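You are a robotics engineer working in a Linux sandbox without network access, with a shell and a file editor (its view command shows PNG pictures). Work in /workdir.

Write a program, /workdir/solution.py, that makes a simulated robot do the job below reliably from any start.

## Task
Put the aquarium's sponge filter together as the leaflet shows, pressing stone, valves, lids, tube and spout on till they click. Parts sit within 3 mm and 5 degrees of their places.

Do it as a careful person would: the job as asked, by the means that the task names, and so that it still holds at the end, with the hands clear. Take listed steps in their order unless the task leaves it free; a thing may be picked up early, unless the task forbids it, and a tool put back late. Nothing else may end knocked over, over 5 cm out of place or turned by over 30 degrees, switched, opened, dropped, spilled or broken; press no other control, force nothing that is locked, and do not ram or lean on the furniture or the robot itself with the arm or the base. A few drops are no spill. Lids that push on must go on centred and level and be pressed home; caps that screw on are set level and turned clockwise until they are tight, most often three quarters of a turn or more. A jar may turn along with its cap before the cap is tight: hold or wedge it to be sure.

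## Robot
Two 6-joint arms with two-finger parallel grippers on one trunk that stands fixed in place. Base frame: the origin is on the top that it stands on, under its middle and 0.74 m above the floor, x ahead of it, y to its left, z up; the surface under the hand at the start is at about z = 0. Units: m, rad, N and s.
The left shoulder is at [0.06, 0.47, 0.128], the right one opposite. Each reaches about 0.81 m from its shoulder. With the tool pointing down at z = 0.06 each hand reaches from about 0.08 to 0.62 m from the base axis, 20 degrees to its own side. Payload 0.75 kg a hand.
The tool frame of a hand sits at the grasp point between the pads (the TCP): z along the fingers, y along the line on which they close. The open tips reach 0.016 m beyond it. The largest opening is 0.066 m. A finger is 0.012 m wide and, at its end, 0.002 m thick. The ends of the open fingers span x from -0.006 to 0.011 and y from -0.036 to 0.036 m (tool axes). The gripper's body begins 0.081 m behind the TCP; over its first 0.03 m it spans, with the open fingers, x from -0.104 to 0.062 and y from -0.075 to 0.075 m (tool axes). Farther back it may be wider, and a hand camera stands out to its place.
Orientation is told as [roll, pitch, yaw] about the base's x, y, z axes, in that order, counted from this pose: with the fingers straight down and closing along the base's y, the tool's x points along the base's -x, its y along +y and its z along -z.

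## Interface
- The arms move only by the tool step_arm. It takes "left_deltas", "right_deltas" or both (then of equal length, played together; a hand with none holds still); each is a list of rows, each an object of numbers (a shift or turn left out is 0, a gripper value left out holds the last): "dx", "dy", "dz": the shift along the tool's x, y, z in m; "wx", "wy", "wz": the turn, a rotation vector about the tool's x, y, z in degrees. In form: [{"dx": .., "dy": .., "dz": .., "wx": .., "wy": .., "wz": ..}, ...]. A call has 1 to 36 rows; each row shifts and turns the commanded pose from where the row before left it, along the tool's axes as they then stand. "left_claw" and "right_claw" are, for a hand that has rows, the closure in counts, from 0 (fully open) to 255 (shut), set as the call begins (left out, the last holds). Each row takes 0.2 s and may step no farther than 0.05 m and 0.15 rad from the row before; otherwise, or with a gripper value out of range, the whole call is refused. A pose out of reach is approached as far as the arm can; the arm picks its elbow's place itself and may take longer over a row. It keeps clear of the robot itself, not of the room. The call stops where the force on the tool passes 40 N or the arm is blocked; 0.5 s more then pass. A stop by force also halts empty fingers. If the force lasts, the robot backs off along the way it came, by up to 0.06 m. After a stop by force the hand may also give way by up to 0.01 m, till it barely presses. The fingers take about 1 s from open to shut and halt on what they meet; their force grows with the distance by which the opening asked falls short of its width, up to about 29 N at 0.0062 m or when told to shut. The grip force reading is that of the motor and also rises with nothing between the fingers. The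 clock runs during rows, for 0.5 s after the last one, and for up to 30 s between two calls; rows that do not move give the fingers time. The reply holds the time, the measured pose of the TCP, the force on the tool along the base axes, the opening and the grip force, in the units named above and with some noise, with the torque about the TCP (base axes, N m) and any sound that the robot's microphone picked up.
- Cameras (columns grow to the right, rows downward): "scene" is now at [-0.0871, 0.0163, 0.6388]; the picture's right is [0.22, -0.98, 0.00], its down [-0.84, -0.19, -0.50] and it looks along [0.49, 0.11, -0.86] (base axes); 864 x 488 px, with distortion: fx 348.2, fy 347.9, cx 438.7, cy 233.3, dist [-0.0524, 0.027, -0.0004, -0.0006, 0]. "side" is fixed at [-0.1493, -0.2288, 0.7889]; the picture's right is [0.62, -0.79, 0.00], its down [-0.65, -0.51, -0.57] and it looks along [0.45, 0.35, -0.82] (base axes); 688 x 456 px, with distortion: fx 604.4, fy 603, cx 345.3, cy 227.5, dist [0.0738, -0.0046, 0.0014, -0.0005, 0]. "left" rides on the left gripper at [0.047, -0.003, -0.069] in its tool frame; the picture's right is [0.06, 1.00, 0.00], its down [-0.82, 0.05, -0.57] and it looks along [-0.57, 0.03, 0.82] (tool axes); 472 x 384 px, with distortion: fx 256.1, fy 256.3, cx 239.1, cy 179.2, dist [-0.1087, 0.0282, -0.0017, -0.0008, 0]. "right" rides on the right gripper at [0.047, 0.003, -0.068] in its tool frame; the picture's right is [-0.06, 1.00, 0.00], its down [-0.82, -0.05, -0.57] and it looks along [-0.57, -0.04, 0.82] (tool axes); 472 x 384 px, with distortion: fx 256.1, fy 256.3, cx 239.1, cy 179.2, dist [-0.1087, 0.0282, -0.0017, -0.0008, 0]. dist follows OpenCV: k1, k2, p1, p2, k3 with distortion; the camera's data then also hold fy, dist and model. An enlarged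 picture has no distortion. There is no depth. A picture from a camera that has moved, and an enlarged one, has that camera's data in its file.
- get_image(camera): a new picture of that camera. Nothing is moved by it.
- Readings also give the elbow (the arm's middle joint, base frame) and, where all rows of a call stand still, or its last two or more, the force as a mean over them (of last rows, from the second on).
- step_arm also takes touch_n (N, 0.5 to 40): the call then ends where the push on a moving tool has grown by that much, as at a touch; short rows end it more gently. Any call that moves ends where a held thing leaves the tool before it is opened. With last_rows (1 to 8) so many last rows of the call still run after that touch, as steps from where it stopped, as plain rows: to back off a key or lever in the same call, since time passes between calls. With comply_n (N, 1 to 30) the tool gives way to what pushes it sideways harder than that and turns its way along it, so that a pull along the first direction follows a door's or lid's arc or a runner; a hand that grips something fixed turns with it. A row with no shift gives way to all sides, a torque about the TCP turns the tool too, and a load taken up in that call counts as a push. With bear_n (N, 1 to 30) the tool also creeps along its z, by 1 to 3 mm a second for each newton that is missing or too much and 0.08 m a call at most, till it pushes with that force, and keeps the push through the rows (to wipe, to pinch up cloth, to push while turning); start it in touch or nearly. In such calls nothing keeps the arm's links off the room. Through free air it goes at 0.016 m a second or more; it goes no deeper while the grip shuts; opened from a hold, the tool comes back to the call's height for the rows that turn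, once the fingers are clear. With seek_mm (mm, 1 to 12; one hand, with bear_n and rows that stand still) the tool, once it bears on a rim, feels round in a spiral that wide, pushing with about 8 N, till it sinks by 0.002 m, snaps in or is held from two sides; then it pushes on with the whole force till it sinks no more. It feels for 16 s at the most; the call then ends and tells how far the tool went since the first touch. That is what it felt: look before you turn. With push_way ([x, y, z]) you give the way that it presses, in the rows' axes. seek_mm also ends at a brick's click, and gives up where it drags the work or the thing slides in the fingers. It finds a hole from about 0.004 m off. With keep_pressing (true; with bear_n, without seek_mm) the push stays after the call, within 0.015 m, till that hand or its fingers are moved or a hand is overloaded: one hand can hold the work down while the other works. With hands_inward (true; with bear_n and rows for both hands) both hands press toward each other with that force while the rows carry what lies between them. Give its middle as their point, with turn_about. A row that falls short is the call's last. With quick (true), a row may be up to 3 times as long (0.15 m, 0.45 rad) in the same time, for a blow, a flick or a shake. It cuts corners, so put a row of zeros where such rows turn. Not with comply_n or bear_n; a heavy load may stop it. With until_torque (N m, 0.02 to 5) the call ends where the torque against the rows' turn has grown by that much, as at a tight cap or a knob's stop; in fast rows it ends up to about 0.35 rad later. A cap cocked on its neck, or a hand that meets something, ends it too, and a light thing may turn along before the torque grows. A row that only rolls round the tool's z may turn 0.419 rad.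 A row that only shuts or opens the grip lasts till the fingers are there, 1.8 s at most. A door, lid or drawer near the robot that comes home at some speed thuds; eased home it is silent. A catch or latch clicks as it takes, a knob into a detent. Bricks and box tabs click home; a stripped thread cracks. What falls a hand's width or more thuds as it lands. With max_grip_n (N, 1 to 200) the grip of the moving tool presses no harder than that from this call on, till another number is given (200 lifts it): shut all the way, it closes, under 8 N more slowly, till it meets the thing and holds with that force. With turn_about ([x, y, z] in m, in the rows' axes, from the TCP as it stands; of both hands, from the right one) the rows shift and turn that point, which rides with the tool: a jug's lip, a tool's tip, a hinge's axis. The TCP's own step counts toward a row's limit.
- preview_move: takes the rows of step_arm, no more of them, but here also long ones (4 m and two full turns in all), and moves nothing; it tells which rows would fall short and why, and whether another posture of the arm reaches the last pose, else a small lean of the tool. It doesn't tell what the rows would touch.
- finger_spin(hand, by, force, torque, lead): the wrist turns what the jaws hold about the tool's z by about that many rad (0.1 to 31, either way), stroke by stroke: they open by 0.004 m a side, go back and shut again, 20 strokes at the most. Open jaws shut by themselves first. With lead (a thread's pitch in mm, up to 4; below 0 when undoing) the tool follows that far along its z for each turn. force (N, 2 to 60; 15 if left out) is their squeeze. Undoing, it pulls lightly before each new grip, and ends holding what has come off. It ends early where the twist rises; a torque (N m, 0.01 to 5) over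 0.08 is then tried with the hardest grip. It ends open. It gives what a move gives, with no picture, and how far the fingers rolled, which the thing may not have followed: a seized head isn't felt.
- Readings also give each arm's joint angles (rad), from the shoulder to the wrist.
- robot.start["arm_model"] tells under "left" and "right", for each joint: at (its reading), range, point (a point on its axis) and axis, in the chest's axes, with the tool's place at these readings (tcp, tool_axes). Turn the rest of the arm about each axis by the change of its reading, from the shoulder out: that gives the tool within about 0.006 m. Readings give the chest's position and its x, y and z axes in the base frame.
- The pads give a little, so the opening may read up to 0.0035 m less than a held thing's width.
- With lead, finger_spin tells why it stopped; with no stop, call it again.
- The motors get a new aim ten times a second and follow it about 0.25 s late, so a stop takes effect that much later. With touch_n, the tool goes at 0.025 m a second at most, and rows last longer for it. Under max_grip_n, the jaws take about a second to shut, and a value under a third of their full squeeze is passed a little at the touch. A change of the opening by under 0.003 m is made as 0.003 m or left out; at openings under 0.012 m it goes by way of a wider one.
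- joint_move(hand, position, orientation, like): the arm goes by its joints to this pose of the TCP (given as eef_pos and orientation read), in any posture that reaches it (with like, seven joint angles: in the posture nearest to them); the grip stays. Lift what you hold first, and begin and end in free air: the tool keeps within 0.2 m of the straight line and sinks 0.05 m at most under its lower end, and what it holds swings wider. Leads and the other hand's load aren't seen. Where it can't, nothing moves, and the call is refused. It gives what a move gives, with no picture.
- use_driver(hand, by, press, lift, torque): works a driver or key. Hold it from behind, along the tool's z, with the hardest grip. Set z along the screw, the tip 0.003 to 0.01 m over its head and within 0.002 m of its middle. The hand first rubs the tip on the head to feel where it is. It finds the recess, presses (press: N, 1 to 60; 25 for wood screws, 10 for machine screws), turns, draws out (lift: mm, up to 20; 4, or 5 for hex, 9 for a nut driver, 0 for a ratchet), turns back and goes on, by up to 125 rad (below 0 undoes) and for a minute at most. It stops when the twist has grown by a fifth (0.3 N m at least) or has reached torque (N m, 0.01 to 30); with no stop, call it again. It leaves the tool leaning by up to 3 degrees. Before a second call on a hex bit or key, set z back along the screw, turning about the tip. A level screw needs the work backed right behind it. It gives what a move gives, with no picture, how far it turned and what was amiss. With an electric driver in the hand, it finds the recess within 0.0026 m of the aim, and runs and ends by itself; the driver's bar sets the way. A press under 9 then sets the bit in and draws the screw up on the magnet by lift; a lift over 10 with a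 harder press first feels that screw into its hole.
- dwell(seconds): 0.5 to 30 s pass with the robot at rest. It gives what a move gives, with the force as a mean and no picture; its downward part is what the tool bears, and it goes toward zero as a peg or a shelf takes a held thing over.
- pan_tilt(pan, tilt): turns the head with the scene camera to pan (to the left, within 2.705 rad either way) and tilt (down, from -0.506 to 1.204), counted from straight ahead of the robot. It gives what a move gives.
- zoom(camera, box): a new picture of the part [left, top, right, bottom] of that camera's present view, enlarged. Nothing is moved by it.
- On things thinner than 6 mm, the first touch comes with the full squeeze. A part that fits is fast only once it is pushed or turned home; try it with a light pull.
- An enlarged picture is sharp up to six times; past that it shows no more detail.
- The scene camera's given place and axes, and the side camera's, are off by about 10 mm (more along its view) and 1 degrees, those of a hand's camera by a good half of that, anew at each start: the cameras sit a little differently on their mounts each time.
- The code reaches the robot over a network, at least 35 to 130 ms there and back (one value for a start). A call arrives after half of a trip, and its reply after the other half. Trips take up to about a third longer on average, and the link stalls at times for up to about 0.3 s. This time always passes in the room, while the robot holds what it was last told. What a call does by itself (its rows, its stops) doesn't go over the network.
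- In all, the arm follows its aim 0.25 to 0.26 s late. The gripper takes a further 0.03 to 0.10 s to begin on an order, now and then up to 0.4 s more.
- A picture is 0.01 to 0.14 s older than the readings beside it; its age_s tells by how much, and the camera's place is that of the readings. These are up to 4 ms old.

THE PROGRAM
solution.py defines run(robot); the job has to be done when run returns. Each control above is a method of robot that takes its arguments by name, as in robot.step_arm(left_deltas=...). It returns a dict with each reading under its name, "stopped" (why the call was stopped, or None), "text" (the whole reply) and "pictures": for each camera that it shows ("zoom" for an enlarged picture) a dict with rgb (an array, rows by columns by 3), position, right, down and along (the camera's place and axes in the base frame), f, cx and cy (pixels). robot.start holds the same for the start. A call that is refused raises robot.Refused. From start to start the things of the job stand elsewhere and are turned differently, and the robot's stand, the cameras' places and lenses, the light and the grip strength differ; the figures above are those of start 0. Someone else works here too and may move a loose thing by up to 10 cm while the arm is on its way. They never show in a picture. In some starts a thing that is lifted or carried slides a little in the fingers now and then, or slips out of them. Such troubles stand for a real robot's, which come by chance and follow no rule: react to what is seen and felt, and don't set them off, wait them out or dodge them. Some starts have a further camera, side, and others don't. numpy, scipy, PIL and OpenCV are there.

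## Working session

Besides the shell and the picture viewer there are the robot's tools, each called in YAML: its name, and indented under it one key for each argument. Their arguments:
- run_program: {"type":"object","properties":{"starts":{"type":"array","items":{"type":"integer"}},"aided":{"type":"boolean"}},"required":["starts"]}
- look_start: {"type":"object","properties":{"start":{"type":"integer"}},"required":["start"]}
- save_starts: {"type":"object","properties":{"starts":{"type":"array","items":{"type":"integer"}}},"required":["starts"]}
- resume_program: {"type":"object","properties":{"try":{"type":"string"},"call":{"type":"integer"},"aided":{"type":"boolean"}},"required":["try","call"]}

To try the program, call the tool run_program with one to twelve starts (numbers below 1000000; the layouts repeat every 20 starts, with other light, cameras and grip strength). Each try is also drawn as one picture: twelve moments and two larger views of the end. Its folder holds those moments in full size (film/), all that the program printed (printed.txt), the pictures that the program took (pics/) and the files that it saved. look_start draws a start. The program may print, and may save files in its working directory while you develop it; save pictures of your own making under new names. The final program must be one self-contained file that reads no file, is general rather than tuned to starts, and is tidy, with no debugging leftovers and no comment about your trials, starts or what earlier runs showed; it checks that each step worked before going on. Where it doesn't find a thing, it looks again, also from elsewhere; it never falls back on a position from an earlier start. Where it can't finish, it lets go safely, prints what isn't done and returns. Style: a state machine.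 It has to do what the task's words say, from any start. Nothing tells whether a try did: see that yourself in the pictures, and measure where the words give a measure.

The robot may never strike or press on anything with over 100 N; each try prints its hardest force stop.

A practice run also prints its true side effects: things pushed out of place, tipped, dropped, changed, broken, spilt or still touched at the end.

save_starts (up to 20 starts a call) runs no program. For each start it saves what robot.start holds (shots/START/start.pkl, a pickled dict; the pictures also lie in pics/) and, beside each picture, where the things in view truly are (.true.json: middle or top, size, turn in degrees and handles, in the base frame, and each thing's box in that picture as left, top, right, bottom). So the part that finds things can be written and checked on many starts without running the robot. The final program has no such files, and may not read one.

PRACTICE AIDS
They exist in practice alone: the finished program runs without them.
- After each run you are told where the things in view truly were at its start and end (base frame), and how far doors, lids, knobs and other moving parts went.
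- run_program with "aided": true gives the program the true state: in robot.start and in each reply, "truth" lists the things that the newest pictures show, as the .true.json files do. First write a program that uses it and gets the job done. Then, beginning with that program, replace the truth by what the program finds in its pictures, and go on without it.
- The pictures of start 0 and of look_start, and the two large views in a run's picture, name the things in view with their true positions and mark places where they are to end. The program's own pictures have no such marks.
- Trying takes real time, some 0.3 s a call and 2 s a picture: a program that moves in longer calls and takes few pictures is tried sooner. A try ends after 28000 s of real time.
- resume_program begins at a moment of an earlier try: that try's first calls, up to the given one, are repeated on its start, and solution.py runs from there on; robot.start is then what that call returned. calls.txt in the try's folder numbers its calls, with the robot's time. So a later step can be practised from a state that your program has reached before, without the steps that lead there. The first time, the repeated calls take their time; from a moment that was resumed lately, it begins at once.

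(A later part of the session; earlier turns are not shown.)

```bash
cd /workdir; ls -R runs/002_start0; cat runs/002_start0/printed.txt | head -70; cat runs/002_start0/calls.txt
```

```text
runs/002_start0:
calls.txt
film
film.png
pics
printed.txt
solution.py

runs/002_start0/film:
00_0s.png
01_0s.png
02_6s.png
03_6s.png
04_6s.png
05_6s.png
06_6s.png
07_8s.png
08_8s.png
09_8s.png
10_8s.png
11_8s.png

runs/002_start0/pics:
000_left.json
000_left.png
000_right.json
000_right.png
000_scene.json
000_scene.png
000_side.json
000_side.png
005_scene.json
005_scene.png
006_zoom.json
006_zoom.png
007_zoom.json
007_zoom.png
008_zoom.json
008_zoom.png
009_zoom.json
009_zoom.png
010_zoom.json
010_zoom.png
012_scene.json
012_scene.png
013_zoom.json
013_zoom.png
014_zoom.json
014_zoom.png
015_zoom.json
015_zoom.png
t: 2.8
left_eef_pos: [0.2982, 0.5011, 0.2926]
left_orientation: [-0.016, 0.014, 0.002]
left_ft_force: [-1.9, -1.3, -6.5]
left_wrist_torque: [0.05, -0.07, 0.13]
left_finger_gap: 0.0659
left_finger_force: 0.0
left_joint angles: [-0.141, -0.36, 0.0, 1.721, 0.012, 1.798, -0.136]
left_elbow: [0.011, 0.463, 0.4301]
right_eef_pos: [0.3163, -0.1562, 0.2589]
right_orientation: [-0.014, 0.016, 0.007]
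right_ft_force: [-0.6, -1.5, -0.4]
right_wrist_torque: [0.19, -0.04, 0.0]
right_finger_gap: 0.0659
right_finger_force: 0.0
right_joint angles: [0.885, 0.182, 0.0, 1.234, 0.003, 1.747, 0.878]
right_elbow: [0.1318, -0.383, 0.412]
left joints allow a turn about the tool's z of: [2.793, -3.142]
chest position: [0.0, 0.0, 0.1281]
chest axes: [[1.0, 0.0, 0.0], [0.0, 1.0, 0.0], [0.0, 0.0, 1.0]]
head pan, tilt: [0.22, 1.042]
['stopped', 'text', 't', 'left_eef_pos', 'left_orientation', 'left_ft_force', 'left_wrist_torque', 'left_finger_gap', 'left_finger_force', 'left_joint angles', 'left_elbow', 'right_eef_pos', 'right_orientation', 'right_ft_force', 'right_wrist_torque', 'right_finger_gap', 'right_finger_force', 'right_joint angles', 'right_elbow', "left joints allow a turn about the tool's z of", 'chest position', 'chest axes', 'head pan, tilt', 'truth', 'pictures'] []
t: 4.7
left_eef_pos: [0.2983, 0.501, 0.2945]
left_orientation: [-0.019, 0.011, 0.0]
left_ft_force: [-1.4, -1.3, -3.6]
left_wrist_torque: [0.08, 0.0, 0.1]
left_finger_gap: 0.0659
left_finger_force: 0.1
left_joint angles: [-0.143, -0.36, 0.0, 1.714, 0.017, 1.801, -0.14]
left_elbow: [0.011, 0.463, 0.4301]
right_eef_pos: [0.3005, -0.4006, 0.2961]
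right_orientation: [0.01, -0.002, -0.003]
right_ft_force: [6.6, 2.6, 4.7]
right_wrist_torque: [0.0, -0.09, -0.12]
right_finger_gap: 0.0659
right_finger_force: 0.0
right_joint angles: [0.272, -0.339, 0.0, 1.691, 0.009, 1.785, 0.278]
right_elbow: [0.018, -0.4819, 0.4311]
right joints allow a turn about the tool's z of: [2.793, -3.316]
chest position: [0.0, 0.0, 0.1281]
chest axes: [[1.0, 0.0, 0.0], [0.0, 1.0, 0.0], [0.0, 0.0, 1.0]]
head pan, tilt: [0.22, 1.042]
['stopped', 'text', 't', 'left_eef_pos', 'left_orientation', 'left_ft_force', 'left_wrist_torque', 'left_finger_gap', 'left_finger_force', 'left_joint angles', 'left_elbow', 'right_eef_pos', 'right_orientation', 'right_ft_force', 'right_wrist_torque', 'right_finger_gap', 'right_finger_force', 'right_joint angles', 'right_elbow', "right joints allow a turn about the tool's z of", 'chest position', 'chest axes', 'head pan, tilt', 'truth', 'pictures'] []
t: 6.0
left_eef_pos: [0.2984, 0.501, 0.2947]
left_orientation: [-0.019, 0.011, 0.0]
left_ft_force: [-1.5, -1.4, -3.7]
left_wrist_torque: [0.06, 0.0, 0.12]
left_finger_gap: 0.0659
left_finger_force: 0.0
left_joint angles: [-0.143, -0.36, 0.0, 1.714, 0.017, 1.801, -0.14]
left_elbow: [0.011, 0.463, 0.4301]
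right_eef_pos: [0.3001, -0.4007, 0.2959]
right_orientation: [0.01, 0.0, -0.001]
right_ft_force: [5.8, 3.7, 4.9]
right_wrist_torque: [-0.05, -0.1, -0.16]
right_finger_gap: 0.0659
right_finger_force: 0.1
right_joint angles: [0.272, -0.339, 0.0, 1.691, 0.01, 1.787, 0.276]
right_elbow: [0.018, -0.4819, 0.4311]
chest position: [0.0, 0.0, 0.1281]
chest axes: [[1.0, 0.0, 0.0], [0.0, 1.0, 0.0], [0.0, 0.0, 1.0]]
head pan, tilt: [0.202, 0.7] []
taken
3.01 times; it has an f, cx and cy of its own {'position': array([-0.0655,  0.0194,  0.6683]), 'right': array([ 0.201 , -0.9796,  0.    ]), 'down': array([-0.6315, -0.1296, -0.7645]), 'along': array([ 0.7489,  0.1536, -0.6447]), 'f': 1048.8, 'cx': 430.7, 'cy': 304.9, 'age_s': 0.114, 'rgb': (486, 864, 3)}
6.42 times; it has an f, cx and cy of its own {'position': array([-0.0655,  0.0194,  0.6683]), 'right': array([ 0.201 , -0.9796,  0.    ]), 'down': array([-0.6315, -0.1295, -0.7645]), 'along': array([ 0.7489,  0.1536, -0.6446]), 'f': 2235.7, 'cx': 753.1, 'cy': 616.7, 'age_s': 0.108, 'rgb': (486, 864, 3)}
6.45 times; it has an f, cx and cy of its own {'position': array([-0.0655,  0.0194,  0.6683]), 'right': array([ 0.201 , -0.9796,  0.    ]), 'down': array([-0.6315, -0.1295, -0.7645]), 'along': array([ 0.7489,  0.1536, -0.6446]), 'f': 2246.0, 'cx': 754.1, 'cy': 131.4, 'age_s': 0.124, 'rgb': (486, 864, 3)}
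6.41 times; it has an f, cx and cy of its own {'position': array([-0.0655,  0.0194,  0.6683]), 'right': array([ 0.201 , -0.9796,  0.    ]), 'down': array([-0.6315, -0.1295, -0.7645]), 'along': array([ 0.7489,  0.1536, -0.6446]), 'f': 2233.1, 'cx': 106.9, 'cy': 616.5, 'age_s': 0.107, 'rgb': (486, 864, 3)}
6.44 times; it has an f, cx and cy of its own {'position': array([-0.0655,  0.0194,  0.6683]), 'right': array([ 0.201 , -0.9796,  0.    ]), 'down': array([-0.6315, -0.1295, -0.7645]), 'along': array([ 0.7489,  0.1536, -0.6446]), 'f': 2243.4, 'cx': 106.0, 'cy': 131.3, 'age_s': 0.124, 'rgb': (486, 864, 3)}
1 2.8 s step_arm
2 4.7 s step_arm
3 6.0 s pan_tilt
4 6.0 s get_image
5 6.1 s zoom
6 6.2 s zoom
7 6.2 s zoom
8 6.3 s zoom
9 6.3 s zoom
10 7.6 s pan_tilt
11 7.6 s get_image
12 7.7 s zoom
13 7.8 s zoom
14 7.8 s zoom
```

View /workdir/runs/002_start0/pics/006_zoom.png

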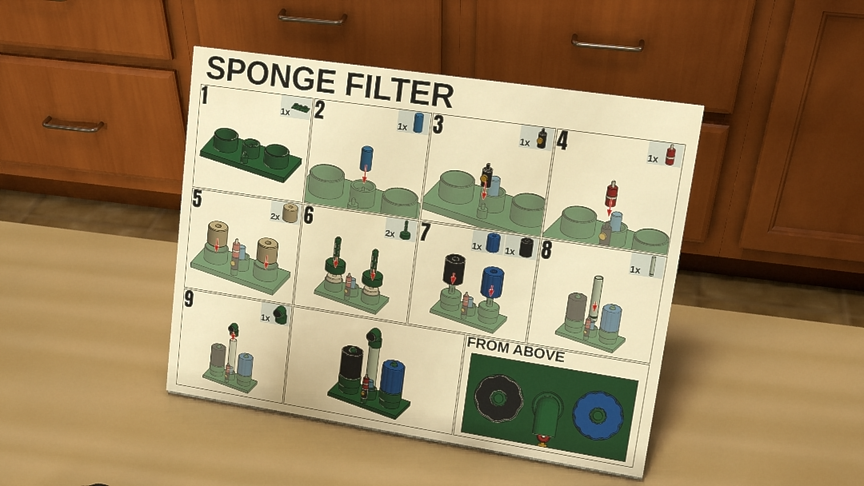

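```bash
cd /workdir/runs/002_start0/pics; python3 -c "
import cv2,numpy as np
a=[cv2.imread(f'{i:03d}_zoom.png')[:,100:760] for i in (7,9,8,10)]
cv2.imwrite('/tmp/leaf.png',np.vstack([np.hstack(a[:2]),np.hstack(a[2:])]))
"
```

```text
(no output)
```

View /tmp/leaf.png

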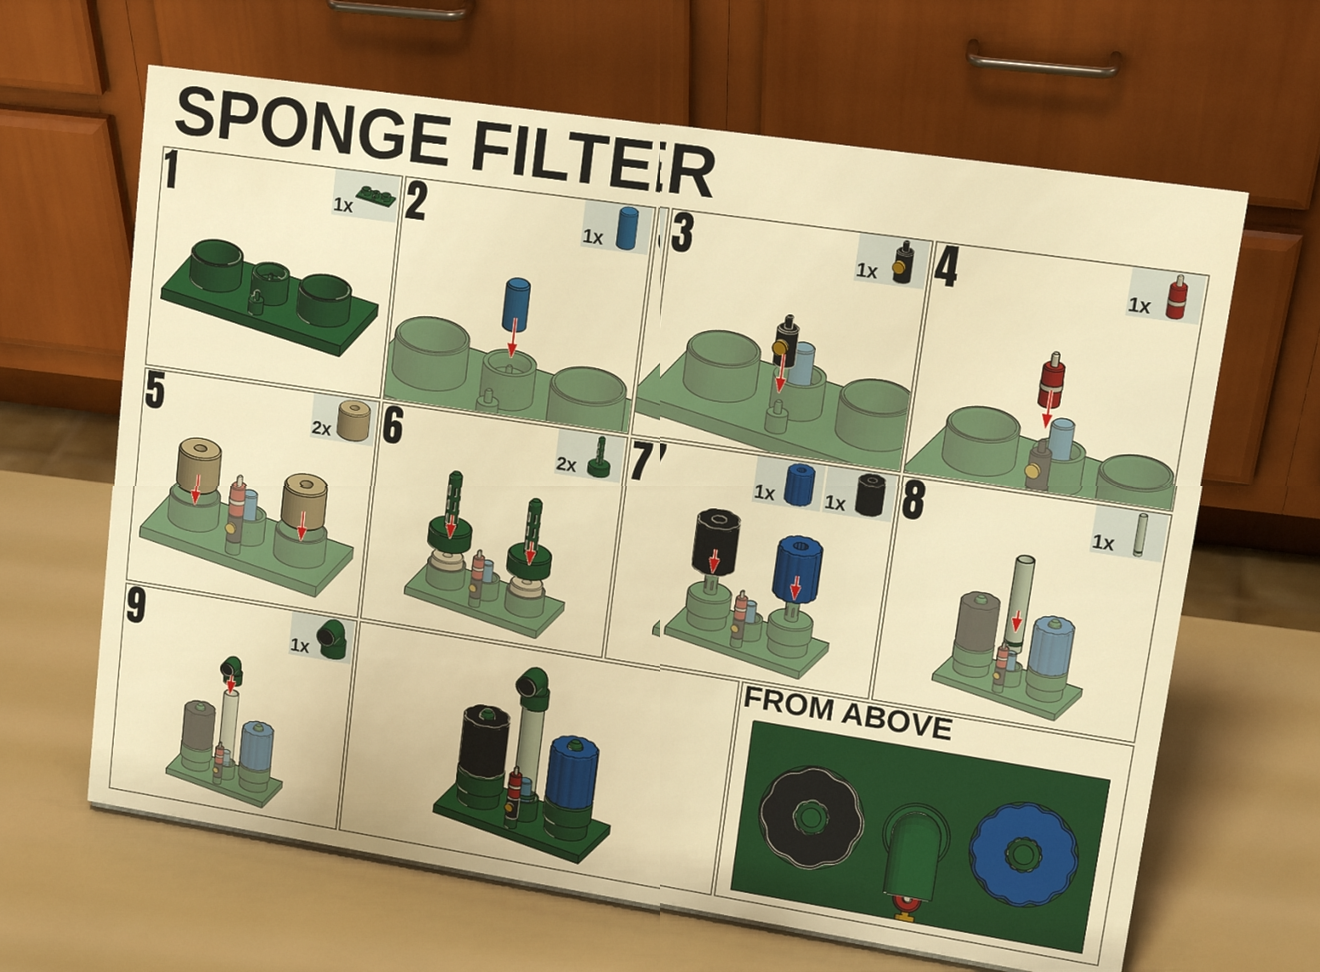

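View /workdir/runs/002_start0/pics/013_zoom.png

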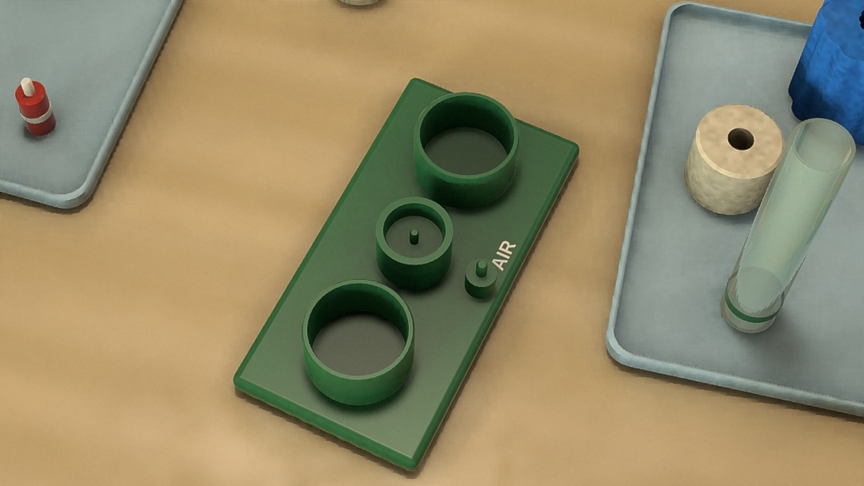

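View /workdir/runs/002_start0/pics/014_zoom.png

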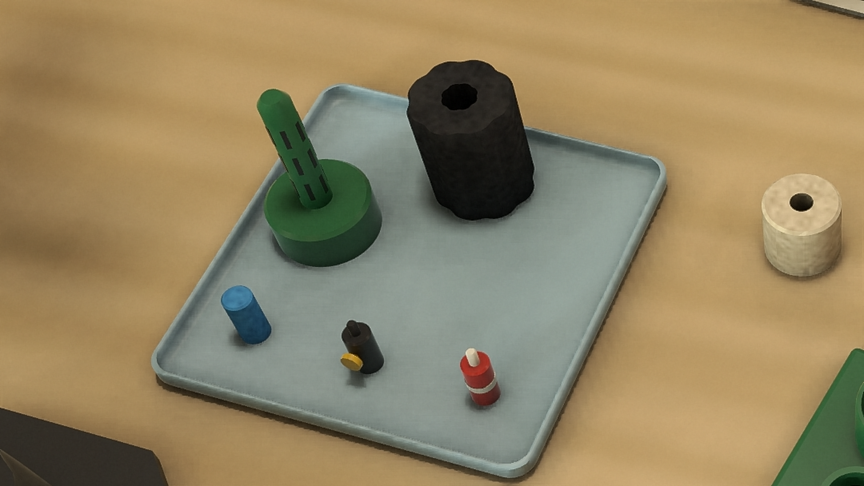

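View /workdir/runs/002_start0/pics/015_zoom.png

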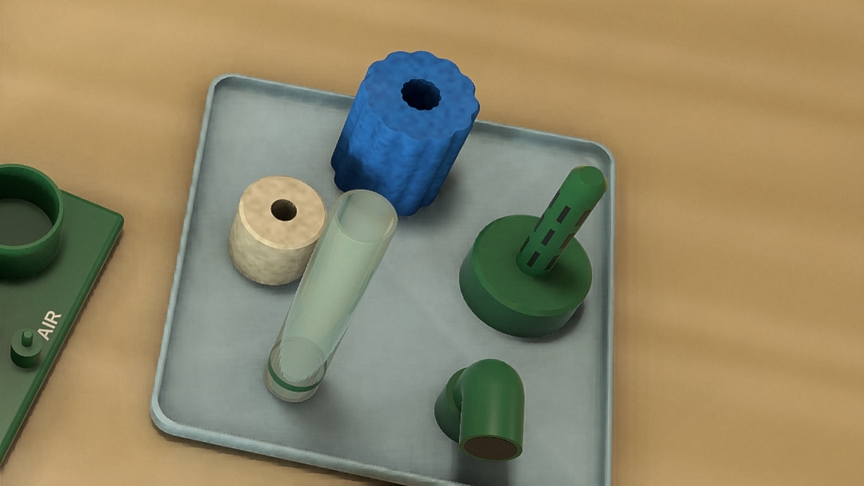

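View /workdir/runs/002_start0/film.png

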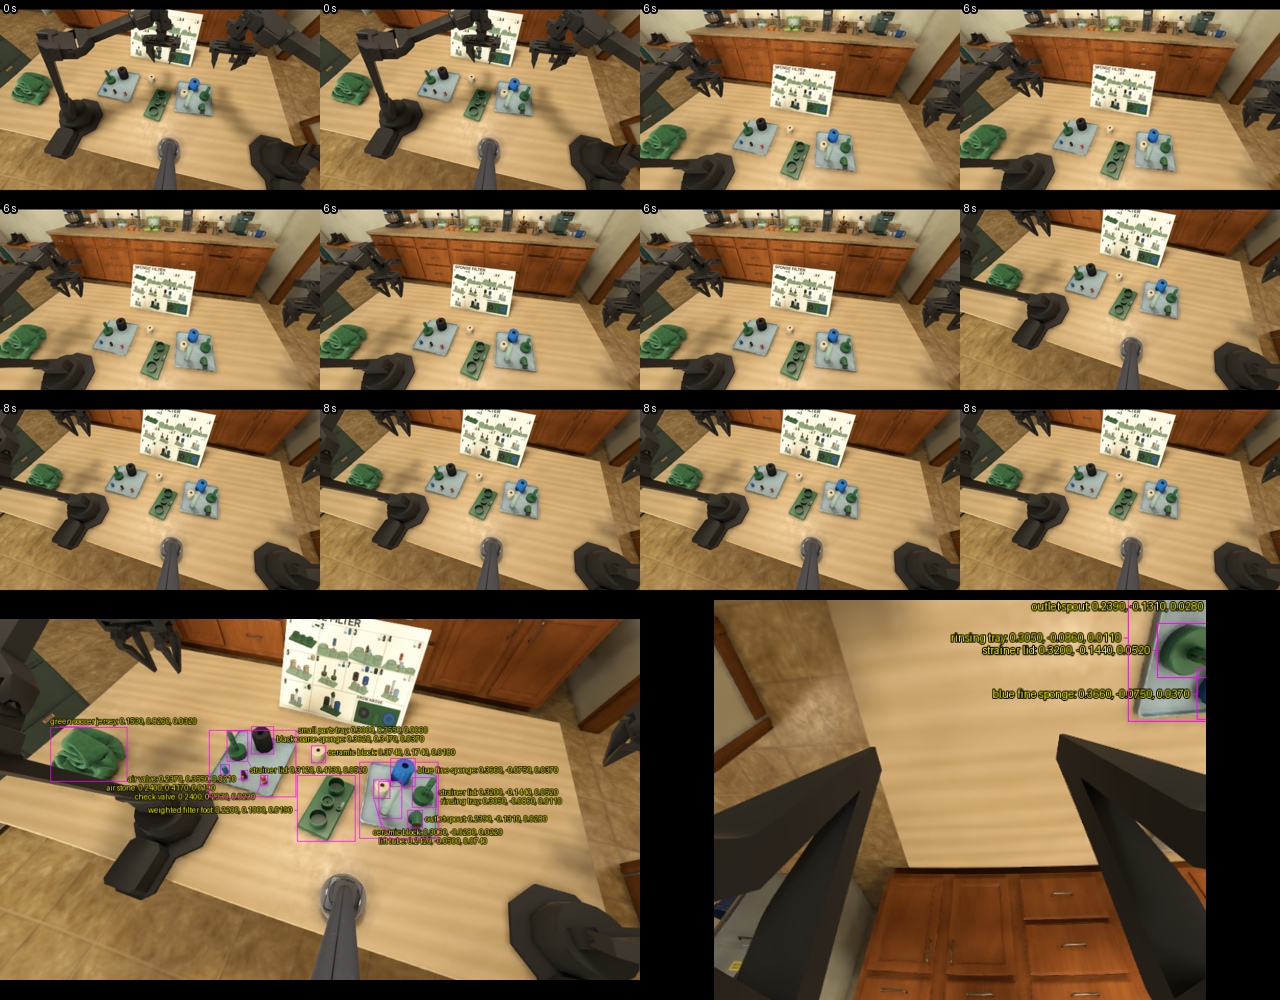

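```bash
cd /workdir; python3 -c "
import cv2,numpy as np
a=[cv2.resize(cv2.imread(f'shots/{i}/pics/000_scene.png'),(432,244),interpolation=cv2.INTER_AREA) for i in range(20)]
cv2.imwrite('/tmp/m.png',np.vstack([np.hstack(a[i*4:i*4+4]) for i in range(5)]))
import pickle
for s in range(20):
    d=pickle.load(open(f'shots/{s}/start.pkl','rb'))
    print(s,[(c,p['rgb'].shape[:2],p['f'],p['cx'],p['cy']) for c,p in d['pictures'].items() if c!='right'], d['pictures']['scene']['position'], d['arm_model']['left']['point'][0],d['arm_model']['right']['point'][0],d['chest position'])
"
```

```text
0 [('scene', (488, 864), 348.2, 438.7, 233.3), ('left', (384, 472), 256.1, 239.1, 179.2), ('side', (456, 688), 604.4, 345.3, 227.5)] [-0.0871  0.0163  0.6388] [0.06, 0.47, -0.048] [0.06, -0.47, -0.048] [0.0, 0.0, 0.1281]
1 [('scene', (488, 864), 353.9, 438.7, 233.3), ('left', (384, 472), 256.1, 239.1, 179.2), ('side', (456, 688), 538.2, 345.3, 227.5)] [-0.0908  0.0273  0.6387] [0.06, 0.47, -0.048] [0.06, -0.47, -0.048] [-0.0001, -0.0001, 0.128]
2 [('scene', (488, 864), 326.8, 438.7, 233.3), ('left', (384, 472), 256.1, 239.1, 179.2), ('side', (456, 688), 491.7, 345.3, 227.5)] [-0.0911  0.0031  0.6339] [0.06, 0.47, -0.048] [0.06, -0.47, -0.048] [0.0001, 0.0001, 0.1281]
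3 [('scene', (488, 864), 381.1, 438.7, 233.3), ('left', (384, 472), 256.1, 239.1, 179.2), ('side', (456, 688), 604.4, 345.3, 227.5)] [-0.0919  0.0174  0.635 ] [0.06, 0.47, -0.048] [0.06, -0.47, -0.048] [-0.0001, -0.0002, 0.1278]
4 [('scene', (488, 864), 378.2, 438.7, 233.3), ('left', (384, 472), 256.1, 239.1, 179.2), ('side', (456, 688), 560.9, 345.3, 227.5)] [-0.0846  0.0167  0.6414] [0.06, 0.47, -0.048] [0.06, -0.47, -0.048] [-0.0001, 0.0001, 0.128]
5 [('scene', (488, 864), 322.2, 438.7, 233.3), ('left', (384, 472), 256.1, 239.1, 179.2), ('side', (456, 688), 492.5, 345.3, 227.5)] [-0.0739  0.0204  0.655 ] [0.06, 0.47, -0.048] [0.06, -0.47, -0.048] [0.0002, 0.0, 0.1281]
6 [('scene', (488, 864), 341.9, 438.7, 233.3), ('left', (384, 472), 256.1, 239.1, 179.2), ('side', (456, 688), 604.4, 345.3, 227.5)] [-0.0884  0.0132  0.6371] [0.06, 0.47, -0.048] [0.06, -0.47, -0.048] [-0.0, 0.0001, 0.128]
7 [('scene', (488, 864), 354.4, 438.7, 233.3), ('left', (384, 472), 256.1, 239.1, 179.2), ('side', (456, 688), 604.4, 345.3, 227.5)] [-0.1045  0.0375  0.6322] [0.06, 0.47, -0.048] [0.06, -0.47, -0.048] [0.0001, 0.0, 0.1282]
8 [('scene', (488, 864), 429.0, 438.7, 233.3), ('left', (384, 472), 256.1, 239.1, 179.2), ('side', (456, 688), 598.3, 345.3, 227.5)] [-0.0858  0.0333  0.6459] [0.06, 0.47, -0.048] [0.06, -0.47, -0.048] [-0.0, -0.0001, 0.1279]
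9 [('scene', (488, 864), 392.9, 438.7, 233.3), ('left', (384, 472), 256.1, 239.1, 179.2), ('side', (456, 688), 604.4, 345.3, 227.5)] [-0.0893  0.0188  0.6375] [0.06, 0.47, -0.048] [0.06, -0.47, -0.048] [-0.0, 0.0001, 0.128]
10 [('scene', (488, 864), 317.4, 438.7, 233.3), ('left', (384, 472), 256.1, 239.1, 179.2), ('side', (456, 688), 604.4, 345.3, 227.5)] [-0.0946  0.0296  0.6363] [0.06, 0.47, -0.048] [0.06, -0.47, -0.048] [-0.0001, -0.0002, 0.1279]
11 [('scene', (488, 864), 364.0, 438.7, 233.3), ('left', (384, 472), 256.1, 239.1, 179.2), ('side', (456, 688), 604.4, 345.3, 227.5)] [-0.0913  0.0154  0.6351] [0.06, 0.47, -0.048] [0.06, -0.47, -0.048] [0.0001, -0.0001, 0.128]
12 [('scene', (488, 864), 374.0, 438.7, 233.3), ('left', (384, 472), 256.1, 239.1, 179.2), ('side', (456, 688), 604.4, 345.3, 227.5)] [-0.0852  0.0301  0.645 ] [0.06, 0.47, -0.048] [0.06, -0.47, -0.048] [0.0001, 0.0, 0.1279]
13 [('scene', (488, 864), 375.9, 438.7, 233.3), ('left', (384, 472), 256.1, 239.1, 179.2), ('side', (456, 688), 604.4, 345.3, 227.5)] [-7.780e-02  2.000e-04  6.468e-01] [0.06, 0.47, -0.048] [0.06, -0.47, -0.048] [-0.0, 0.0001, 0.1282]
14 [('scene', (488, 864), 394.4, 438.7, 233.3), ('left', (384, 472), 256.1, 239.1, 179.2), ('side', (456, 688), 492.4, 345.3, 227.5)] [-0.0868  0.0163  0.6392] [0.06, 0.47, -0.048] [0.06, -0.47, -0.048] [-0.0001, 0.0001, 0.1278]
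15 [('scene', (488, 864), 352.0, 438.7, 233.3), ('left', (384, 472), 256.1, 239.1, 179.2), ('side', (456, 688), 604.4, 345.3, 227.5)] [-0.078   0.02    0.6496] [0.06, 0.47, -0.048] [0.06, -0.47, -0.048] [-0.0002, -0.0, 0.1281]
16 [('scene', (488, 864), 338.8, 438.7, 233.3), ('left', (384, 472), 256.1, 239.1, 179.2), ('side', (456, 688), 604.4, 345.3, 227.5)] [-0.0913  0.0127  0.6345] [0.06, 0.47, -0.048] [0.06, -0.47, -0.048] [-0.0, 0.0001, 0.1279]
17 [('scene', (488, 864), 358.2, 438.7, 233.3), ('left', (384, 472), 256.1, 239.1, 179.2), ('side', (456, 688), 604.4, 345.3, 227.5)] [-0.0797  0.0305  0.6515] [0.06, 0.47, -0.048] [0.06, -0.47, -0.048] [-0.0, 0.0001, 0.1279]
18 [('scene', (488, 864), 319.8, 438.7, 233.3), ('left', (384, 472), 256.1, 239.1, 179.2), ('side', (456, 688), 604.4, 345.3, 227.5)] [-0.0895  0.0026  0.6352] [0.06, 0.47, -0.048] [0.06, -0.47, -0.048] [-0.0001, -0.0001, 0.1279]
19 [('scene', (488, 864), 345.7, 438.7, 233.3), ('left', (384, 472), 256.1, 239.1, 179.2), ('side', (456, 688), 529.9, 345.3, 227.5)] [-0.0711 -0.0058  0.6558] [0.06, 0.47, -0.048] [0.06, -0.47, -0.048] [0.0001, 0.0, 0.1279]
```

View /tmp/m.png

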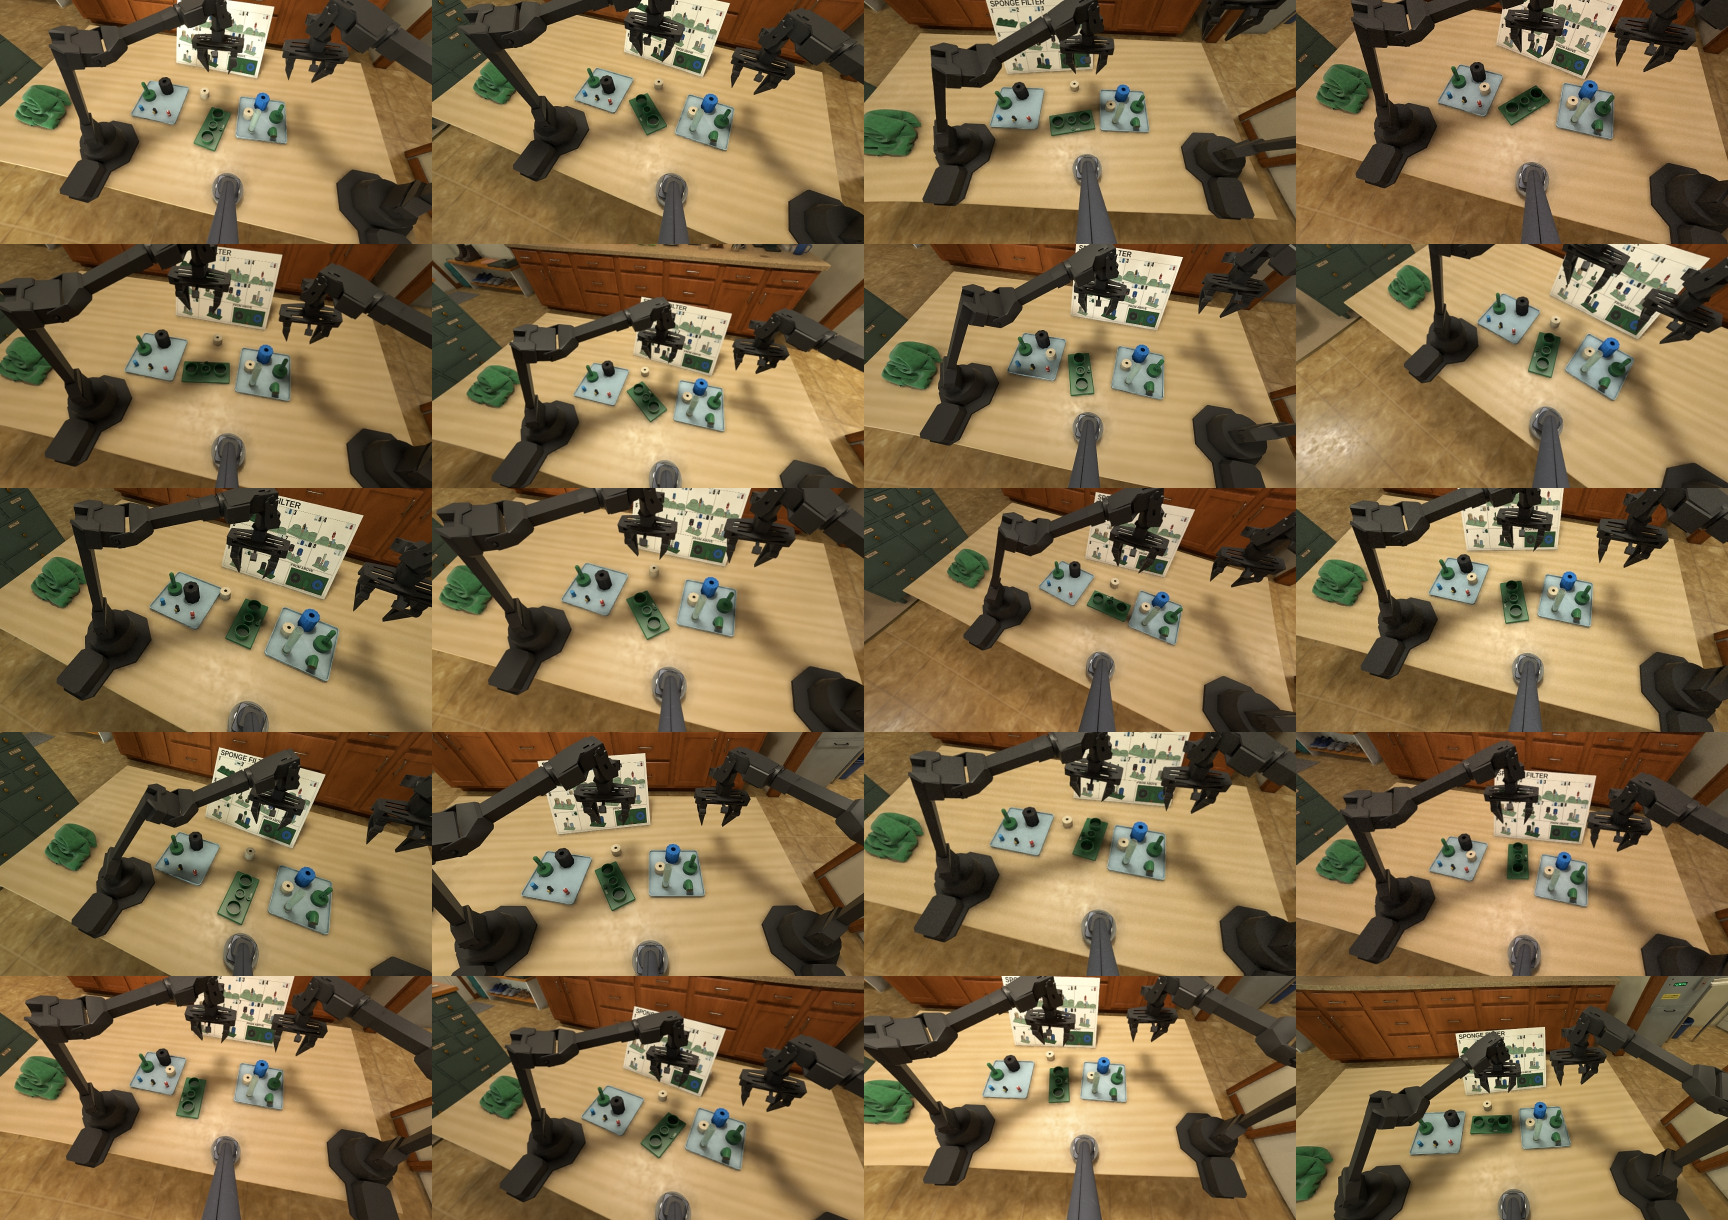

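```bash
mkdir -p /workdir/dev; cd /workdir; cat > dev/base.py <<'E'
import numpy as np, cv2, pickle, os, time
from scipy.spatial.transform import Rotation as Rot
R0=np.diag([-1.,1,-1])
np.set_printoptions(precision=4,suppress=True,linewidth=160)
def pose(r,h):
    return np.array(r[h+'_eef_pos']), Rot.from_euler('xyz',r[h+'_orientation']).as_matrix()@R0
def rows(p0,Ra,p1,Rb,step=0.04,n=1):
    rv=Rot.from_matrix(Ra.T@Rb).as_rotvec()
    n=int(max(n,np.ceil(np.linalg.norm(p1-p0)/step),np.ceil(np.linalg.norm(rv)/0.14)))
    out=[];R=Ra
    for i in range(n):
        d=R.T@(p1-p0)/n; w=np.degrees(rv/n)
        out.append(dict(dx=d[0],dy=d[1],dz=d[2],wx=w[0],wy=w[1],wz=w[2]))
        R=R@Rot.from_rotvec(rv/n).as_matrix()
    return [{k:float(v) for k,v in o.items()} for o in out]
def ori(yaw,pitch=0):
    return Rot.from_euler('z',yaw,degrees=True).as_matrix()@Rot.from_euler('y',-pitch,degrees=True).as_matrix()@R0
class Log:
    def __init__(s,robot):
        s.r=robot; s.start=robot.start; s.log=[('start',{},s.slim(robot.start))]; s.Refused=robot.Refused
    def slim(s,r):
        r=dict(r)
        if 'pictures' in r: r['pictures']={c:{k:v for k,v in p.items() if k!='rgb'} for c,p in r['pictures'].items()}
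        return r
    def __getattr__(s,n):
        def f(**k):
            r=getattr(s.r,n)(**k); s.log.append((n,k,s.slim(r))); return r
        return f
    def save(s): pickle.dump(s.log,open('log.pkl','wb'))
E
cat dev/base.py > solution.py; cat >> solution.py <<'E'
def run(robot):
    print(os.getcwd(), os.listdir('.'), os.path.exists('/workdir/dev'))
    robot=Log(robot)
    r=robot.start
    p,R=pose(r,'right'); r=robot.step_arm(right_deltas=rows(p,R,np.array([0.3,-0.4,0.3]),R0))
    p,R=pose(r,'left'); cp=np.array([0.22,0.1,0.12]);cR=ori(-60)
    r=robot.step_arm(left_deltas=rows(p,R,cp,cR))
    def show(tag):
        p,R=pose(r,'left')
        print(tag,'t',r['t'],'err mm',(p-cp)*1000,'deg',np.degrees(Rot.from_matrix(R@cR.T).as_rotvec()).round(2),'F',r['left_ft_force'],r['left_joint angles'])
    show('arr')
    for i in range(3):
        r=robot.step_arm(left_deltas=[{}]); show('zero')
    r=robot.dwell(seconds=2); show('dwell')
    for ax in range(3):
      for sg in (1,-1):
        for i in range(5):
            d=np.zeros(3); d[ax]=0.002*sg
            r=robot.step_arm(left_deltas=rows(cp,cR,cp+d,cR)); cp=cp+d; show(f'ax{ax} {sg}')
    r=robot.get_image(camera='left'); print(list(r))
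    r=robot.zoom(camera='left',box=[120,0,356,192]); print(r['text'],r['pictures']['zoom']['rgb'].shape)
    r=robot.zoom(camera='left',box=[0,0,472,384]); print(r['text'],r['pictures']['zoom']['rgb'].shape,{k:v for k,v in r['pictures']['zoom'].items() if k!='rgb'})
    print(r.get('truth'))
    robot.save()
E
```

```text
(no output)
```

run_program:
  starts: [0]
  aided: true

```text
start 0: the program ran to its end; ended at 32 s after 39 calls; force stops 0; side effects: none; picture: runs/003_start0/film.png
truly, at the start (base frame, m): weighted filter foot middle [0.22, 0.1, 0.019], turned -10.0 degrees; ceramic block middle [0.374, 0.174, 0.018], turned 22.0 degrees; black coarse sponge middle [0.362, 0.347, 0.037], turned -90.0 degrees; ceramic block middle [0.306, -0.028, 0.022], turned -86.0 degrees; blue fine sponge middle [0.366, -0.075, 0.037], turned -86.0 degrees; strainer lid middle [0.312, 0.413, 0.052], turned -90.0 degrees; strainer lid middle [0.32, -0.144, 0.052], turned -86.0 degrees; air stone middle [0.24, 0.417, 0.019], turned -90.0 degrees; lift tube middle [0.242, -0.05, 0.074], turned -86.0 degrees; outlet spout middle [0.239, -0.131, 0.028], turned -86.0 degrees; air valve middle [0.237, 0.355, 0.021], turned -90.0 degrees; check valve middle [0.24, 0.293, 0.023], turned -90.0 degrees; rinsing tray middle [0.305, -0.086, 0.011], turned -86.0 degrees; filter leaflet middle [0.635, 0.16, 0.133], turned -93.0 degrees; small parts tray middle [0.3, 0.355, 0.006], turned -90.0 degrees
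truly, at the end (base frame, m): weighted filter foot middle [0.22, 0.1, 0.019], turned -10.0 degrees; ceramic block middle [0.374, 0.174, 0.018], turned 22.0 degrees; black coarse sponge middle [0.362, 0.347, 0.037], turned -90.0 degrees; ceramic block middle [0.306, -0.028, 0.022], turned -86.0 degrees; blue fine sponge middle [0.366, -0.075, 0.037], turned -86.0 degrees; strainer lid middle [0.312, 0.413, 0.052], turned -90.0 degrees; strainer lid middle [0.32, -0.144, 0.052], turned -86.0 degrees; air stone middle [0.24, 0.417, 0.019], turned -90.0 degrees; lift tube middle [0.242, -0.05, 0.074], turned -86.0 degrees; outlet spout middle [0.239, -0.131, 0.028], turned -86.0 degrees; air valve middle [0.237, 0.355, 0.021], turned -90.0 degrees; check valve middle [0.24, 0.293, 0.023], turned -90.0 degrees; rinsing tray middle [0.305, -0.086, 0.011], turned -86.0 degrees; small parts tray middle [0.3, 0.355, 0.006], turned -90.0 degrees; filter leaflet middle [0.635, 0.16, 0.133], turned -93.0 degrees
 has an f, cx and cy of its own (383, 472, 3)
0.89 times; it has an f, cx and cy of its own (383, 472, 3) {'position': array([0.1951, 0.1393, 0.1921]), 'right': array([0.8363, 0.5483, 0.0024]), 'down': array([ 0.444 , -0.6798,  0.5836]), 'along': array([ 0.3216, -0.487 , -0.812 ]), 'f': 228.4, 'cx': 238.2, 'cy': 176.9, 'age_s': 0.126}
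[{'name': 'weighted filter foot', 'centre': [0.22, 0.1, 0.019], 'size': [0.18, 0.09, 0.038], 'yaw': -10.0, 'tilt': 0, 'foot_top_z': [0.0, 0.038]}, {'name': 'ceramic block', 'centre': [0.374, 0.174, 0.018], 'size': [0.039, 0.039, 0.036], 'yaw': 22.0, 'tilt': 0, 'foot_top_z': [0.0, 0.036]}, {'name': 'black coarse sponge', 'centre': [0.362, 0.347, 0.037], 'size': [0.052, 0.052, 0.065], 'yaw': -90.0, 'tilt': 0, 'foot_top_z': [0.004, 0.069]}, {'name': 'ceramic block', 'centre': [0.306, -0.028, 0.022], 'size': [0.039, 0.039, 0.036], 'yaw': -86.0, 'tilt': 0, 'foot_top_z': [0.004, 0.04]}, {'name': 'blue fine sponge', 'centre': [0.366, -0.075, 0.037], 'size': [0.052, 0.052, 0.065], 'yaw': -86.0, 'tilt': 0, 'foot_top_z': [0.004, 0.069]}, {'name': 'strainer lid', 'centre': [0.312, 0.413, 0.052], 'size': [0.052, 0.052, 0.095], 'yaw': -90.0, 'tilt': 0, 'foot_top_z': [0.004, 0.099]}, {'name': 'strainer lid', 'centre': [0.32, -0.144, 0.052], 'size': [0.052, 0.052, 0.095], 'yaw': -86.0, 'tilt': 0, 'foot_top_z': [0.004, 0.099]}, {'name': 'air stone', 'centre': [0.24, 0.417, 0.019], 'size': [0.014, 0.014, 0.03], 'yaw': -90.0, 'tilt': 0, 'foot_top_z': [0.004, 0.034]}, {'name': 'lift tube', 'centre': [0.242, -0.05, 0.074], 'size': [0.024, 0.024, 0.14], 'yaw': -86.0, 'tilt': 0, 'foot_top_z': [0.004, 0.144]}, {'name': 'outlet spout', 'centre': [0.239, -0.131, 0.028], 'size': [0.03, 0.047, 0.048], 'yaw': -86.0, 'tilt': 0, 'foot_top_z': [0.004, 0.052]}, {'name': 'air valve', 'centre': [0.237, 0.355, 0.021], 'size': [0.013, 0.018, 0.034], 'yaw': -90.0, 'tilt': 0, 'foot_top_z': [0.004, 0.038]}, {'name': 'check valve', 'centre': [0.24, 0.293, 0.023], 'size': [0.013, 0.013, 0.037], 'yaw': -90.0, 'tilt': 0, 'foot_top_z': [0.004, 0.041]}, {'name': 'rinsing tray', 'centre': [0.305, -0.086, 0.011], 'size':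 [0.2, 0.2, 0.022], 'yaw': -86.0, 'tilt': 0, 'foot_top_z': [0.0, 0.022]}, {'name': 'small parts tray', 'centre': [0.3, 0.355, 0.006], 'size': [0.2, 0.2, 0.012], 'yaw': -90.0, 'tilt': 0, 'foot_top_z': [0.0, 0.012]}, {'name': 'filter leaflet', 'centre': [0.635, 0.16, 0.133], 'size': [0.42, 0.193, 0.265], 'yaw': -93.0, 'tilt': 0, 'foot_top_z': [0.0, 0.265]}]
```

```bash
cd /workdir; ls runs/003_start0 runs/003_start0/pics; head -39 runs/003_start0/printed.txt | cut -c1-200
```

```text
runs/003_start0:
calls.txt
film
film.png
log.pkl
pics
printed.txt
solution.py

runs/003_start0/pics:
000_left.json
000_left.png
000_right.json
000_right.png
000_scene.json
000_scene.png
000_side.json
000_side.png
042_left.json
042_left.png
043_zoom.json
043_zoom.png
044_zoom.json
044_zoom.png
/workdir/runs/003_start0 ['.link', 'solution.py', 'printed.txt', 'pics'] True
arr t 4.1 err mm [ 1.  -1.8 -4.9] deg [0.63 0.17 0.47] F [4.8, -10.5, 0.6] [1.164, 0.216, 0.0, 1.672, -0.002, 1.267, 0.126]
zero t 4.9 err mm [ 1.  -1.5 -5.2] deg [0.66 0.12 0.41] F [4.4, -10.0, 0.8] [1.164, 0.215, 0.0, 1.674, -0.003, 1.265, 0.124]
zero t 5.6 err mm [ 1.  -1.5 -5.2] deg [0.66 0.12 0.41] F [4.0, -9.5, 0.4] [1.164, 0.215, 0.0, 1.674, -0.003, 1.265, 0.124]
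zero t 6.4 err mm [ 0.9 -1.4 -5.2] deg [0.69 0.07 0.41] F [4.4, -9.5, 0.3] [1.164, 0.215, 0.0, 1.674, -0.003, 1.264, 0.124]
dwell t 8.9 err mm [ 0.7 -1.1 -4.9] deg [0.69 0.07 0.41] F [4.0, -8.6, -0.1] [1.164, 0.213, 0.0, 1.676, -0.003, 1.264, 0.124]
ax0 1 t 9.7 err mm [-1.4 -0.9 -4.8] deg [0.74 0.1  0.12] F [0.5, -2.0, -2.8] [1.164, 0.213, 0.0, 1.676, -0.003, 1.265, 0.119]
ax0 1 t 10.4 err mm [-2.3 -0.4 -4.9] deg [0.74 0.1  0.01] F [-0.6, -0.8, -2.7] [1.161, 0.213, 0.0, 1.676, -0.003, 1.265, 0.113]
ax0 1 t 11.2 err mm [-3.2  0.8 -4.8] deg [0.84 0.15 0.01] F [-1.8, -0.1, -3.1] [1.157, 0.213, 0.0, 1.676, -0.003, 1.269, 0.11]
ax0 1 t 11.9 err mm [-3.5  1.7 -4.5] deg [0.94 0.21 0.01] F [-2.6, 1.9, -4.2] [1.152, 0.213, 0.0, 1.676, -0.003, 1.271, 0.105]
ax0 1 t 12.7 err mm [-3.1  1.3 -2.4] deg [0.74 0.1  0.01] F [-2.7, 5.8, -3.6] [1.148, 0.213, 0.0, 1.669, -0.003, 1.274, 0.101]
ax0 -1 t 13.4 err mm [-0.9  1.1 -2.1] deg [0.64 0.04 0.01] F [-0.9, 0.4, -3.1] [1.148, 0.213, 0.0, 1.667, -0.003, 1.274, 0.101]
ax0 -1 t 14.2 err mm [ 1.1  1.1 -2.1] deg [0.64 0.04 0.01] F [3.0, -4.8, -1.1] [1.148, 0.213, 0.0, 1.667, -0.003, 1.274, 0.101]
ax0 -1 t 14.9 err mm [ 1.1  0.1 -2.2] deg [ 0.69  0.07 -0.1 ] F [3.3, -5.7, -0.6] [1.152, 0.213, 0.0, 1.667, -0.003, 1.274, 0.105]
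ax0 -1 t 15.7 err mm [ 1.   0.  -2.1] deg [ 0.69  0.07 -0.1 ] F [5.1, -9.6, 1.0] [1.157, 0.211, 0.0, 1.67, -0.003, 1.272, 0.108]
ax0 -1 t 16.4 err mm [ 0.8  0.  -2.6] deg [ 0.69  0.07 -0.1 ] F [5.5, -10.8, -0.5] [1.162, 0.208, 0.0, 1.676, -0.003, 1.271, 0.113]
ax1 1 t 17.1 err mm [ 0.7 -1.9 -1.8] deg [ 0.56  0.06 -0.1 ] F [4.5, -9.8, 0.9] [1.162, 0.204, 0.0, 1.677, -0.003, 1.269, 0.113]
ax1 1 t 17.9 err mm [-0.2 -1.7 -2.8] deg [ 0.59  0.01 -0.1 ] F [5.3, -10.7, -0.2] [1.162, 0.199, 0.0, 1.688, -0.003, 1.265, 0.113]
ax1 1 t 18.6 err mm [-1.2 -1.7 -2.5] deg [ 0.59  0.01 -0.1 ] F [4.4, -9.7, 0.9] [1.162, 0.192, 0.0, 1.696, -0.003, 1.262, 0.115]
ax1 1 t 19.4 err mm [-1.8 -1.9 -2.3] deg [ 0.69  0.07 -0.1 ] F [4.2, -10.7, 0.2] [1.162, 0.187, 0.0, 1.705, -0.003, 1.262, 0.115]
ax1 1 t 20.1 err mm [-1.6 -1.9 -3.3] deg [0.69 0.07 0.01] F [2.8, -10.6, 0.6] [1.161, 0.183, 0.0, 1.714, -0.003, 1.257, 0.113]
ax1 -1 t 20.9 err mm [-1.5  0.3 -3.3] deg [0.69 0.07 0.01] F [1.9, -6.3, -0.4] [1.159, 0.182, 0.0, 1.714, -0.003, 1.257, 0.112]
ax1 -1 t 21.6 err mm [-1.6  2.5 -2.6] deg [0.74 0.1  0.01] F [-2.3, 5.2, -4.3] [1.159, 0.182, 0.0, 1.71, -0.003, 1.262, 0.112]
ax1 -1 t 22.4 err mm [-1.3  4.  -2.1] deg [0.69 0.07 0.01] F [-1.6, 6.0, -3.2] [1.159, 0.182, 0.0, 1.709, -0.003, 1.262, 0.112]
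ax1 -1 t 23.1 err mm [-0.4  3.9  0.2] deg [ 0.26 -0.11  0.01] F [-3.6, 9.6, -1.6] [1.159, 0.182, 0.0, 1.702, -0.003, 1.264, 0.112]
ax1 -1 t 23.9 err mm [-0.2  4.2  1.1] deg [ 0.19 -0.09 -0.1 ] F [-3.1, 9.5, -2.9] [1.161, 0.185, 0.0, 1.693, -0.003, 1.265, 0.112]
ax2 1 t 24.7 err mm [-0.3  4.2  0. ] deg [ 0.28 -0.03 -0.1 ] F [-2.6, 8.5, -2.5] [1.161, 0.185, 0.0, 1.691, -0.003, 1.271, 0.112]
ax2 1 t 25.4 err mm [0.1 3.7 0. ] deg [ 0.33 -0.01 -0.1 ] F [-3.1, 8.3, -3.2] [1.161, 0.187, 0.0, 1.682, -0.003, 1.278, 0.112]
ax2 1 t 26.2 err mm [-0.4  4.  -1.3] deg [ 0.59  0.01 -0.1 ] F [-3.4, 7.0, -3.5] [1.161, 0.187, 0.0, 1.681, -0.003, 1.285, 0.112]
ax2 1 t 26.9 err mm [-0.5  4.5 -2.4] deg [ 0.74  0.1  -0.1 ] F [-0.8, 5.4, -3.7] [1.161, 0.187, 0.0, 1.677, -0.003, 1.292, 0.112]
ax2 1 t 27.7 err mm [-0.5  4.6 -3.6] deg [ 0.84  0.15 -0.11] F [-1.0, 4.7, -4.7] [1.161, 0.187, 0.0, 1.674, -0.003, 1.297, 0.112]
ax2 -1 t 28.4 err mm [-0.4  4.4 -1.3] deg [ 0.84  0.15 -0.11] F [-1.4, 6.0, -2.9] [1.161, 0.187, 0.0, 1.674, -0.003, 1.297, 0.112]
ax2 -1 t 29.2 err mm [0.  3.3 0.9] deg [ 0.49 -0.05 -0.1 ] F [-1.6, 3.8, -2.1] [1.161, 0.187, 0.0, 1.674, -0.003, 1.292, 0.112]
ax2 -1 t 29.9 err mm [0.4 1.9 2.9] deg [ 0.11 -0.2  -0.1 ] F [0.6, 0.5, 1.2] [1.161, 0.187, 0.0, 1.674, -0.003, 1.283, 0.112]
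ax2 -1 t 30.7 err mm [1.  0.9 4.4] deg [-0.06 -0.23 -0.1 ] F [-1.1, 1.6, 2.5] [1.161, 0.187, 0.0, 1.674, -0.003, 1.278, 0.112]
ax2 -1 t 31.4 err mm [1.3 0.1 5.7] deg [-0.41 -0.43 -0.1 ] F [0.6, -1.2, 3.8] [1.161, 0.188, 0.0, 1.676, -0.003, 1.269, 0.113]
['stopped', 'text', 'taken', 'truth', 'pictures']
1.87 times; it has an f, cx and cy of its own (383, 472, 3)
0.89 times; it has an f, cx and cy of its own (383, 472, 3) {'position': array([0.1951, 0.1393, 0.1921]), 'right': array([0.8363, 0.5483, 0.0024]), 'down': array([ 0.444 , -0.6798,  0.5836]), 'along':
```

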